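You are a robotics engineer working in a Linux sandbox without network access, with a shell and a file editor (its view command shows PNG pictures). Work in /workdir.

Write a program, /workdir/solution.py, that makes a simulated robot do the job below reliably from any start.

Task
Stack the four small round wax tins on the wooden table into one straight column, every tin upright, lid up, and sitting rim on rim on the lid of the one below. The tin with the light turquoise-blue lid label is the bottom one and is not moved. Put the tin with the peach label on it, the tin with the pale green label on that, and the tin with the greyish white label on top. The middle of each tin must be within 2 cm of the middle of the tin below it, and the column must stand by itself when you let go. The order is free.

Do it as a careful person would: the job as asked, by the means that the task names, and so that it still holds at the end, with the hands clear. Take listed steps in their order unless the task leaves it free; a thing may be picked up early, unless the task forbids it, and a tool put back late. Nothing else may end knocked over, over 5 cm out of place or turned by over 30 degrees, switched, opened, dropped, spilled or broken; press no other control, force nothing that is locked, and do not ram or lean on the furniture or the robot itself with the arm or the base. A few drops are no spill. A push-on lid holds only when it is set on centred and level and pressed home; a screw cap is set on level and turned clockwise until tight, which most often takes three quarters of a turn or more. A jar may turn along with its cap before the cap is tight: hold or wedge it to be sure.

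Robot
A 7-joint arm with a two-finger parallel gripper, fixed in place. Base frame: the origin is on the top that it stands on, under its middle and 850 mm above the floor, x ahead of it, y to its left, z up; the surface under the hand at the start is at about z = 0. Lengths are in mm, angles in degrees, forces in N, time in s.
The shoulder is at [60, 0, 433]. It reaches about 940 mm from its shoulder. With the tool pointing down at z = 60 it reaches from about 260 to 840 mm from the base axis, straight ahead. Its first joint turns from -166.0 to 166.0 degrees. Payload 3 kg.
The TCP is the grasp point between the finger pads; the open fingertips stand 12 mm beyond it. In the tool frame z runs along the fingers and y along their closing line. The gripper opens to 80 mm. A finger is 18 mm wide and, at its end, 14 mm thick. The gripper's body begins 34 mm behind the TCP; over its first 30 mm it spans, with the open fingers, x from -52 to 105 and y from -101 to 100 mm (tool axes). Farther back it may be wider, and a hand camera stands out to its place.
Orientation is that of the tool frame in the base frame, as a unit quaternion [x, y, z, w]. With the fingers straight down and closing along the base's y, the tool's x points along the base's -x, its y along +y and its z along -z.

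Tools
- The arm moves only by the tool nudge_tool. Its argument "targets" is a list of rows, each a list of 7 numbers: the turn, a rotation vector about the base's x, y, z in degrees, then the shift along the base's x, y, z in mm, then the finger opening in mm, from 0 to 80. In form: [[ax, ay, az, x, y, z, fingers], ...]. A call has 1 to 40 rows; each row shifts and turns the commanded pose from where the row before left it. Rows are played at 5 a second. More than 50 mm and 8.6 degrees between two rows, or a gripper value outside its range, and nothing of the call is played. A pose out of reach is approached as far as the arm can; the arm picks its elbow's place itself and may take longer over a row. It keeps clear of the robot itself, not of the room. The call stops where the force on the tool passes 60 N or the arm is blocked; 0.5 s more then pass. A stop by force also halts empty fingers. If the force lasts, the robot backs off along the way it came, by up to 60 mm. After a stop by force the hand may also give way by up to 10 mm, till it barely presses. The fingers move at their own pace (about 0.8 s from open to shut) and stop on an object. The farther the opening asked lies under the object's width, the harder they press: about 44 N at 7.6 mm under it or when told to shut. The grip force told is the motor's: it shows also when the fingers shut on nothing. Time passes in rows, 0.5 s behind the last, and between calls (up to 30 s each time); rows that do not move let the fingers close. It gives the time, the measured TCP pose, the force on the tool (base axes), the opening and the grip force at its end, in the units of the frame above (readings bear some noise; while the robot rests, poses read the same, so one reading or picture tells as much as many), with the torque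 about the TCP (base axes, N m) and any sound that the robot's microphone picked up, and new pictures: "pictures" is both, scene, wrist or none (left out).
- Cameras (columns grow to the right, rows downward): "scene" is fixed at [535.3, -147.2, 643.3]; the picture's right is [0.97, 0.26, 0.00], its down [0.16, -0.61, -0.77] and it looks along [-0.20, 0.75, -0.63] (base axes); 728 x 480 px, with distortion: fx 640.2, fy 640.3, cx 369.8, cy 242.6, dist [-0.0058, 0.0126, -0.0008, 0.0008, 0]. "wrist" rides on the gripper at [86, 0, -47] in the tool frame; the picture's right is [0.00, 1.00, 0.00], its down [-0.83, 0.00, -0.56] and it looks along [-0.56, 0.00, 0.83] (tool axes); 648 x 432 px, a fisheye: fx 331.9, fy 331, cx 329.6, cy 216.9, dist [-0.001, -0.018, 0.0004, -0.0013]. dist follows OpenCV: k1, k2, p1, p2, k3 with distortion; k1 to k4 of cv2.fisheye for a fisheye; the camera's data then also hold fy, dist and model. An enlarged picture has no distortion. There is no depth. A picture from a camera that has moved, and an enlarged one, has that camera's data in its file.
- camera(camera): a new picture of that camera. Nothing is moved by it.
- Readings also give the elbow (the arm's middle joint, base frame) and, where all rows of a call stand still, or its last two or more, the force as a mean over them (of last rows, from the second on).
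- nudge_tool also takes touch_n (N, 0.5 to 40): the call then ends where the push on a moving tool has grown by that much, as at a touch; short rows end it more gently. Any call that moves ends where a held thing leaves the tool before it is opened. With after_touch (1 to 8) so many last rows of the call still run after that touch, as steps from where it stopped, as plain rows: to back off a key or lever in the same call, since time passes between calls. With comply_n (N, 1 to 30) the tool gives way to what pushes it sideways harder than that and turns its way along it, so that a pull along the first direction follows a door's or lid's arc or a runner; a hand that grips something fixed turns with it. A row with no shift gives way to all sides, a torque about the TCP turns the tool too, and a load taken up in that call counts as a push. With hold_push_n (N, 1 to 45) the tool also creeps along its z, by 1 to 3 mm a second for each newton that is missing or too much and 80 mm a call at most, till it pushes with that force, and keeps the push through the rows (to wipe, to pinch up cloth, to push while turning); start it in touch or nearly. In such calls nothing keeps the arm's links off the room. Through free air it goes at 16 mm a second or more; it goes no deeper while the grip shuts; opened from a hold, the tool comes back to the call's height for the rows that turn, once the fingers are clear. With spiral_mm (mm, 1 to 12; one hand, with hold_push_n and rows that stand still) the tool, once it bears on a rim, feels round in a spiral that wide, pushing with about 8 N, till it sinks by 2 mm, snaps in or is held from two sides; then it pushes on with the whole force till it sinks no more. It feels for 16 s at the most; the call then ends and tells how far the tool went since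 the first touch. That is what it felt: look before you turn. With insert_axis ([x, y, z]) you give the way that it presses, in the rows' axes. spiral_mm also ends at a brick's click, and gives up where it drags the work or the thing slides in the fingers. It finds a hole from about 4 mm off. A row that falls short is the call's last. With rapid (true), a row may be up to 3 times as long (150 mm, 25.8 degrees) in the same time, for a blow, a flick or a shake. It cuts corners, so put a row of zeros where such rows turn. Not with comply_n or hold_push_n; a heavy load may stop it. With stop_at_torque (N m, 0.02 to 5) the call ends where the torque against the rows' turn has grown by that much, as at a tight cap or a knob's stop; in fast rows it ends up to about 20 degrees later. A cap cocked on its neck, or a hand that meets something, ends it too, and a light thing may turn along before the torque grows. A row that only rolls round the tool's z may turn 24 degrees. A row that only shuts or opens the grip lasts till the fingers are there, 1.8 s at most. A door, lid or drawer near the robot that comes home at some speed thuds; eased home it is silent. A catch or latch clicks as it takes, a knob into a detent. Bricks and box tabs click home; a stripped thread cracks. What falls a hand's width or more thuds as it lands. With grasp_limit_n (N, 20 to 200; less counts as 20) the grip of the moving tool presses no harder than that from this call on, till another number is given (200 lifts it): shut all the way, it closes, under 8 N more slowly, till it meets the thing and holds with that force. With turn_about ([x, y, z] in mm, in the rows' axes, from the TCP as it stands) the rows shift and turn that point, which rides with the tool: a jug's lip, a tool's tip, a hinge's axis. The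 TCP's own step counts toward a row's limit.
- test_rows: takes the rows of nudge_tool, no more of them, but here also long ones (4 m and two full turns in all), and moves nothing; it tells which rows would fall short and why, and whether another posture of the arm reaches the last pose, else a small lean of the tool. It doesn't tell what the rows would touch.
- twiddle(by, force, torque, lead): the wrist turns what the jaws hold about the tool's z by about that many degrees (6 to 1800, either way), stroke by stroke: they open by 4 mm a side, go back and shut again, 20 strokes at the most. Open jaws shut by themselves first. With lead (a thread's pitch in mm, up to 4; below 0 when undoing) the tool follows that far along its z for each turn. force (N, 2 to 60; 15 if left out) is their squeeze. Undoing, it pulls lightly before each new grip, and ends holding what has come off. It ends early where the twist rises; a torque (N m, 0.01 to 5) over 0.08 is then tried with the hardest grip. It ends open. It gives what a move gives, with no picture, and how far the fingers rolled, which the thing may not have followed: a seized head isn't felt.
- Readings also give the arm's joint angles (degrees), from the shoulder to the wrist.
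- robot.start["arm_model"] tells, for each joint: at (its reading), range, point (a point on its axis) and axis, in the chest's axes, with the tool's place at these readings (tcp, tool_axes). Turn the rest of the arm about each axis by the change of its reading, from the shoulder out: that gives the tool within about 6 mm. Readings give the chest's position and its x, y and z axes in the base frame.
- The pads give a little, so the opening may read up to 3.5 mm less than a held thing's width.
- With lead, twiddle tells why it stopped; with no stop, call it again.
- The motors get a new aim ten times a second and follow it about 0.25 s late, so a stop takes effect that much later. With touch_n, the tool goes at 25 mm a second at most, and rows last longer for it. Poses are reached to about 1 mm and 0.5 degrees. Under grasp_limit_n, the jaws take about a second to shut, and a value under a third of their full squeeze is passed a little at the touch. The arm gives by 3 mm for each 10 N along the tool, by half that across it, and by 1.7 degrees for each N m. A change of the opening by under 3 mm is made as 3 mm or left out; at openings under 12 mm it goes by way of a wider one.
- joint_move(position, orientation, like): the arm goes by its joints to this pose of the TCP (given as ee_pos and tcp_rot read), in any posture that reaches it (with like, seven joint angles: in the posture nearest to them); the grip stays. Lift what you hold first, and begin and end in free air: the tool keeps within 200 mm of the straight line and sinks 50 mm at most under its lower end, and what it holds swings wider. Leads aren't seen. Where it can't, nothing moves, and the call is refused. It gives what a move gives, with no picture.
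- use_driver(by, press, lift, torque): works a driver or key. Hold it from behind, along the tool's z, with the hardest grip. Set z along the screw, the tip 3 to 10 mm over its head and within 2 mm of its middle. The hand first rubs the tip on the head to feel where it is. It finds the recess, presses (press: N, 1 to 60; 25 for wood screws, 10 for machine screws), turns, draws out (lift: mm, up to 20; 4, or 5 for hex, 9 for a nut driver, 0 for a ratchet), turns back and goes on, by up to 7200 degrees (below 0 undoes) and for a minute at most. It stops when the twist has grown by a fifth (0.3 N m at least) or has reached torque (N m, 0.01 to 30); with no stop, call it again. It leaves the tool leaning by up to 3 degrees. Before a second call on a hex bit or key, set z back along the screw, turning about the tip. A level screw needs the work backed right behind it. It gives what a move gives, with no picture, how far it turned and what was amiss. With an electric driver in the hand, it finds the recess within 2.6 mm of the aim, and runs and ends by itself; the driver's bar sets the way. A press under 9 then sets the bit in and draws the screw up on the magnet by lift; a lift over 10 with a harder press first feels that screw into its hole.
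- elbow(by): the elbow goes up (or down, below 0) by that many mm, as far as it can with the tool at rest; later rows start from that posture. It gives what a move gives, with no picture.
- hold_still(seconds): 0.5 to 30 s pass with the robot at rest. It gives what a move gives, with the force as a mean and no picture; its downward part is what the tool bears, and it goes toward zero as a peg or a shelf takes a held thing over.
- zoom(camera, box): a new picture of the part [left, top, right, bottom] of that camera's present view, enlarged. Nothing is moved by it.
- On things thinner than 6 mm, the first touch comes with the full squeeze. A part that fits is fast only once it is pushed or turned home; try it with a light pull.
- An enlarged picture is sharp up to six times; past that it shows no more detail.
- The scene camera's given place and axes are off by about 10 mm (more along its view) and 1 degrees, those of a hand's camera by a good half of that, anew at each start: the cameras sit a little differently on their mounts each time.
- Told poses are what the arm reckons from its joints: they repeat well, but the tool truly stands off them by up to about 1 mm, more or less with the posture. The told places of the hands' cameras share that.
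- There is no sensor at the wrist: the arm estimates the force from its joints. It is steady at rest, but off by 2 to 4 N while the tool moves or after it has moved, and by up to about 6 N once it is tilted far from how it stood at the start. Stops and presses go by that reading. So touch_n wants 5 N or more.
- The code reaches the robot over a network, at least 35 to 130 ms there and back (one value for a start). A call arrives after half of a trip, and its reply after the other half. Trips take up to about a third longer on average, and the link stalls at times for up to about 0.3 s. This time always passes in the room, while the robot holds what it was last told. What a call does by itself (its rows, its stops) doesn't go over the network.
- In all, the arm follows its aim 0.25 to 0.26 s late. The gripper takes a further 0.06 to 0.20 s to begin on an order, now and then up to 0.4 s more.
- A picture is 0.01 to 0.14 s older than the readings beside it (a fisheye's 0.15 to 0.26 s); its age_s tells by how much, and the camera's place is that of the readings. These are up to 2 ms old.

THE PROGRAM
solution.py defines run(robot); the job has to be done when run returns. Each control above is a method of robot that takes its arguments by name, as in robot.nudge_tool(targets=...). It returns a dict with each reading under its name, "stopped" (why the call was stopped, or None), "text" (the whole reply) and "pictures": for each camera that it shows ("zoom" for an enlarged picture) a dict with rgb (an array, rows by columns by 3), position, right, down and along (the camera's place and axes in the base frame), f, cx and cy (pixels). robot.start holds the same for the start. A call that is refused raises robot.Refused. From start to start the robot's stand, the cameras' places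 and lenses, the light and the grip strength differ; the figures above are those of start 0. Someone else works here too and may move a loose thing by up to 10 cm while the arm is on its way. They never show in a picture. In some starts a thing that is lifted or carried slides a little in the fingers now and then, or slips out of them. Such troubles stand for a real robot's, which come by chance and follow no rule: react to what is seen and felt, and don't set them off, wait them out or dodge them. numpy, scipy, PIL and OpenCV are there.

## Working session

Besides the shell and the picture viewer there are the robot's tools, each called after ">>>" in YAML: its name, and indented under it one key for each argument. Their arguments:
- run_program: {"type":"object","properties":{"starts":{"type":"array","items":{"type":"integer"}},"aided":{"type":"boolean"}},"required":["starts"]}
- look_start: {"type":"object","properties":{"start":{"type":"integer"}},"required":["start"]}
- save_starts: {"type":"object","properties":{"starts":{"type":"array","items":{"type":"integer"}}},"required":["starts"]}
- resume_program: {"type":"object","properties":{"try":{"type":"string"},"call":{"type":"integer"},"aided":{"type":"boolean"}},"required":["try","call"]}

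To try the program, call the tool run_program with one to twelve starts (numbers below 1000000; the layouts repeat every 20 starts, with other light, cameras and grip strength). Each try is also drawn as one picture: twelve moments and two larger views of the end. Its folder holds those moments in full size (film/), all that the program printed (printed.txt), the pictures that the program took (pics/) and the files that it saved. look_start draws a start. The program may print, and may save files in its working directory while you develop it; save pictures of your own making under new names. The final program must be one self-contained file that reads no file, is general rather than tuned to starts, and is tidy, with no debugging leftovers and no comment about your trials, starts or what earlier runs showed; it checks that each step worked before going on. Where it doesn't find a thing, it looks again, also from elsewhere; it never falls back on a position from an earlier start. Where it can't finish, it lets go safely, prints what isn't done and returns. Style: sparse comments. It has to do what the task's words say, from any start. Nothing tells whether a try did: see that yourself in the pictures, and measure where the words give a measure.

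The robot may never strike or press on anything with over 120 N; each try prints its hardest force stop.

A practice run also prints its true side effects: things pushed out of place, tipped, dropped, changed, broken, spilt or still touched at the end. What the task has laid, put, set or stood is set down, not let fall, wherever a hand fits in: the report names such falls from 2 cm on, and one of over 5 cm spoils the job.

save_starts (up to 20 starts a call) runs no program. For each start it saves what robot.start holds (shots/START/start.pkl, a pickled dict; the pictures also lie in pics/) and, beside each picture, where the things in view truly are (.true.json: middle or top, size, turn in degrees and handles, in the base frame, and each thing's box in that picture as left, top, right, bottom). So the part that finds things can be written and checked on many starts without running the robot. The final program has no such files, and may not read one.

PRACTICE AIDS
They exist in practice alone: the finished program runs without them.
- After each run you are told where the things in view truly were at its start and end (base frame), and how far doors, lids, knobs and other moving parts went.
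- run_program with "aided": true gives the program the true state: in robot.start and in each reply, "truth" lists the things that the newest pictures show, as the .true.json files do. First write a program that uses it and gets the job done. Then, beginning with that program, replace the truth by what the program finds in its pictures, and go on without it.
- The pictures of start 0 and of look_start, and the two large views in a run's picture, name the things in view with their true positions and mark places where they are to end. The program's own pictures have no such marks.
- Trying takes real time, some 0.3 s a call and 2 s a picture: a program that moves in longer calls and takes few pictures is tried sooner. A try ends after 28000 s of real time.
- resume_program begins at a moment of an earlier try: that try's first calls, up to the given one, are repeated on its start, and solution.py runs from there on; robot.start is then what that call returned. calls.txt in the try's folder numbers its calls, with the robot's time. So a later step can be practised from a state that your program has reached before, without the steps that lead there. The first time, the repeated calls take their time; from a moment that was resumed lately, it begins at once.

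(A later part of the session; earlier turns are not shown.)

View /tmp/m.png

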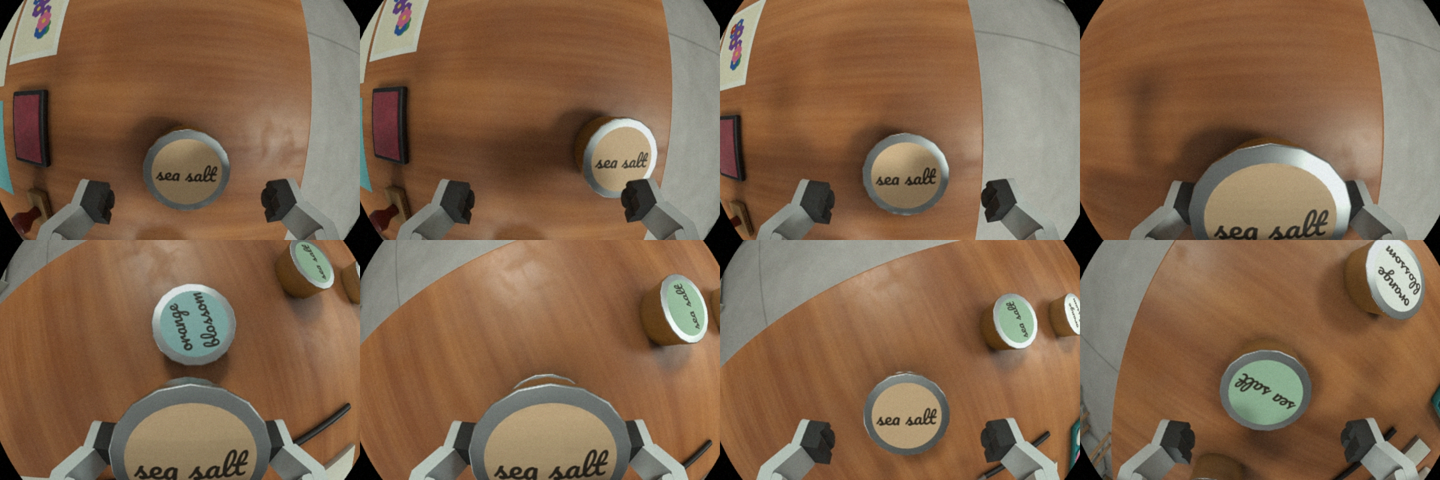

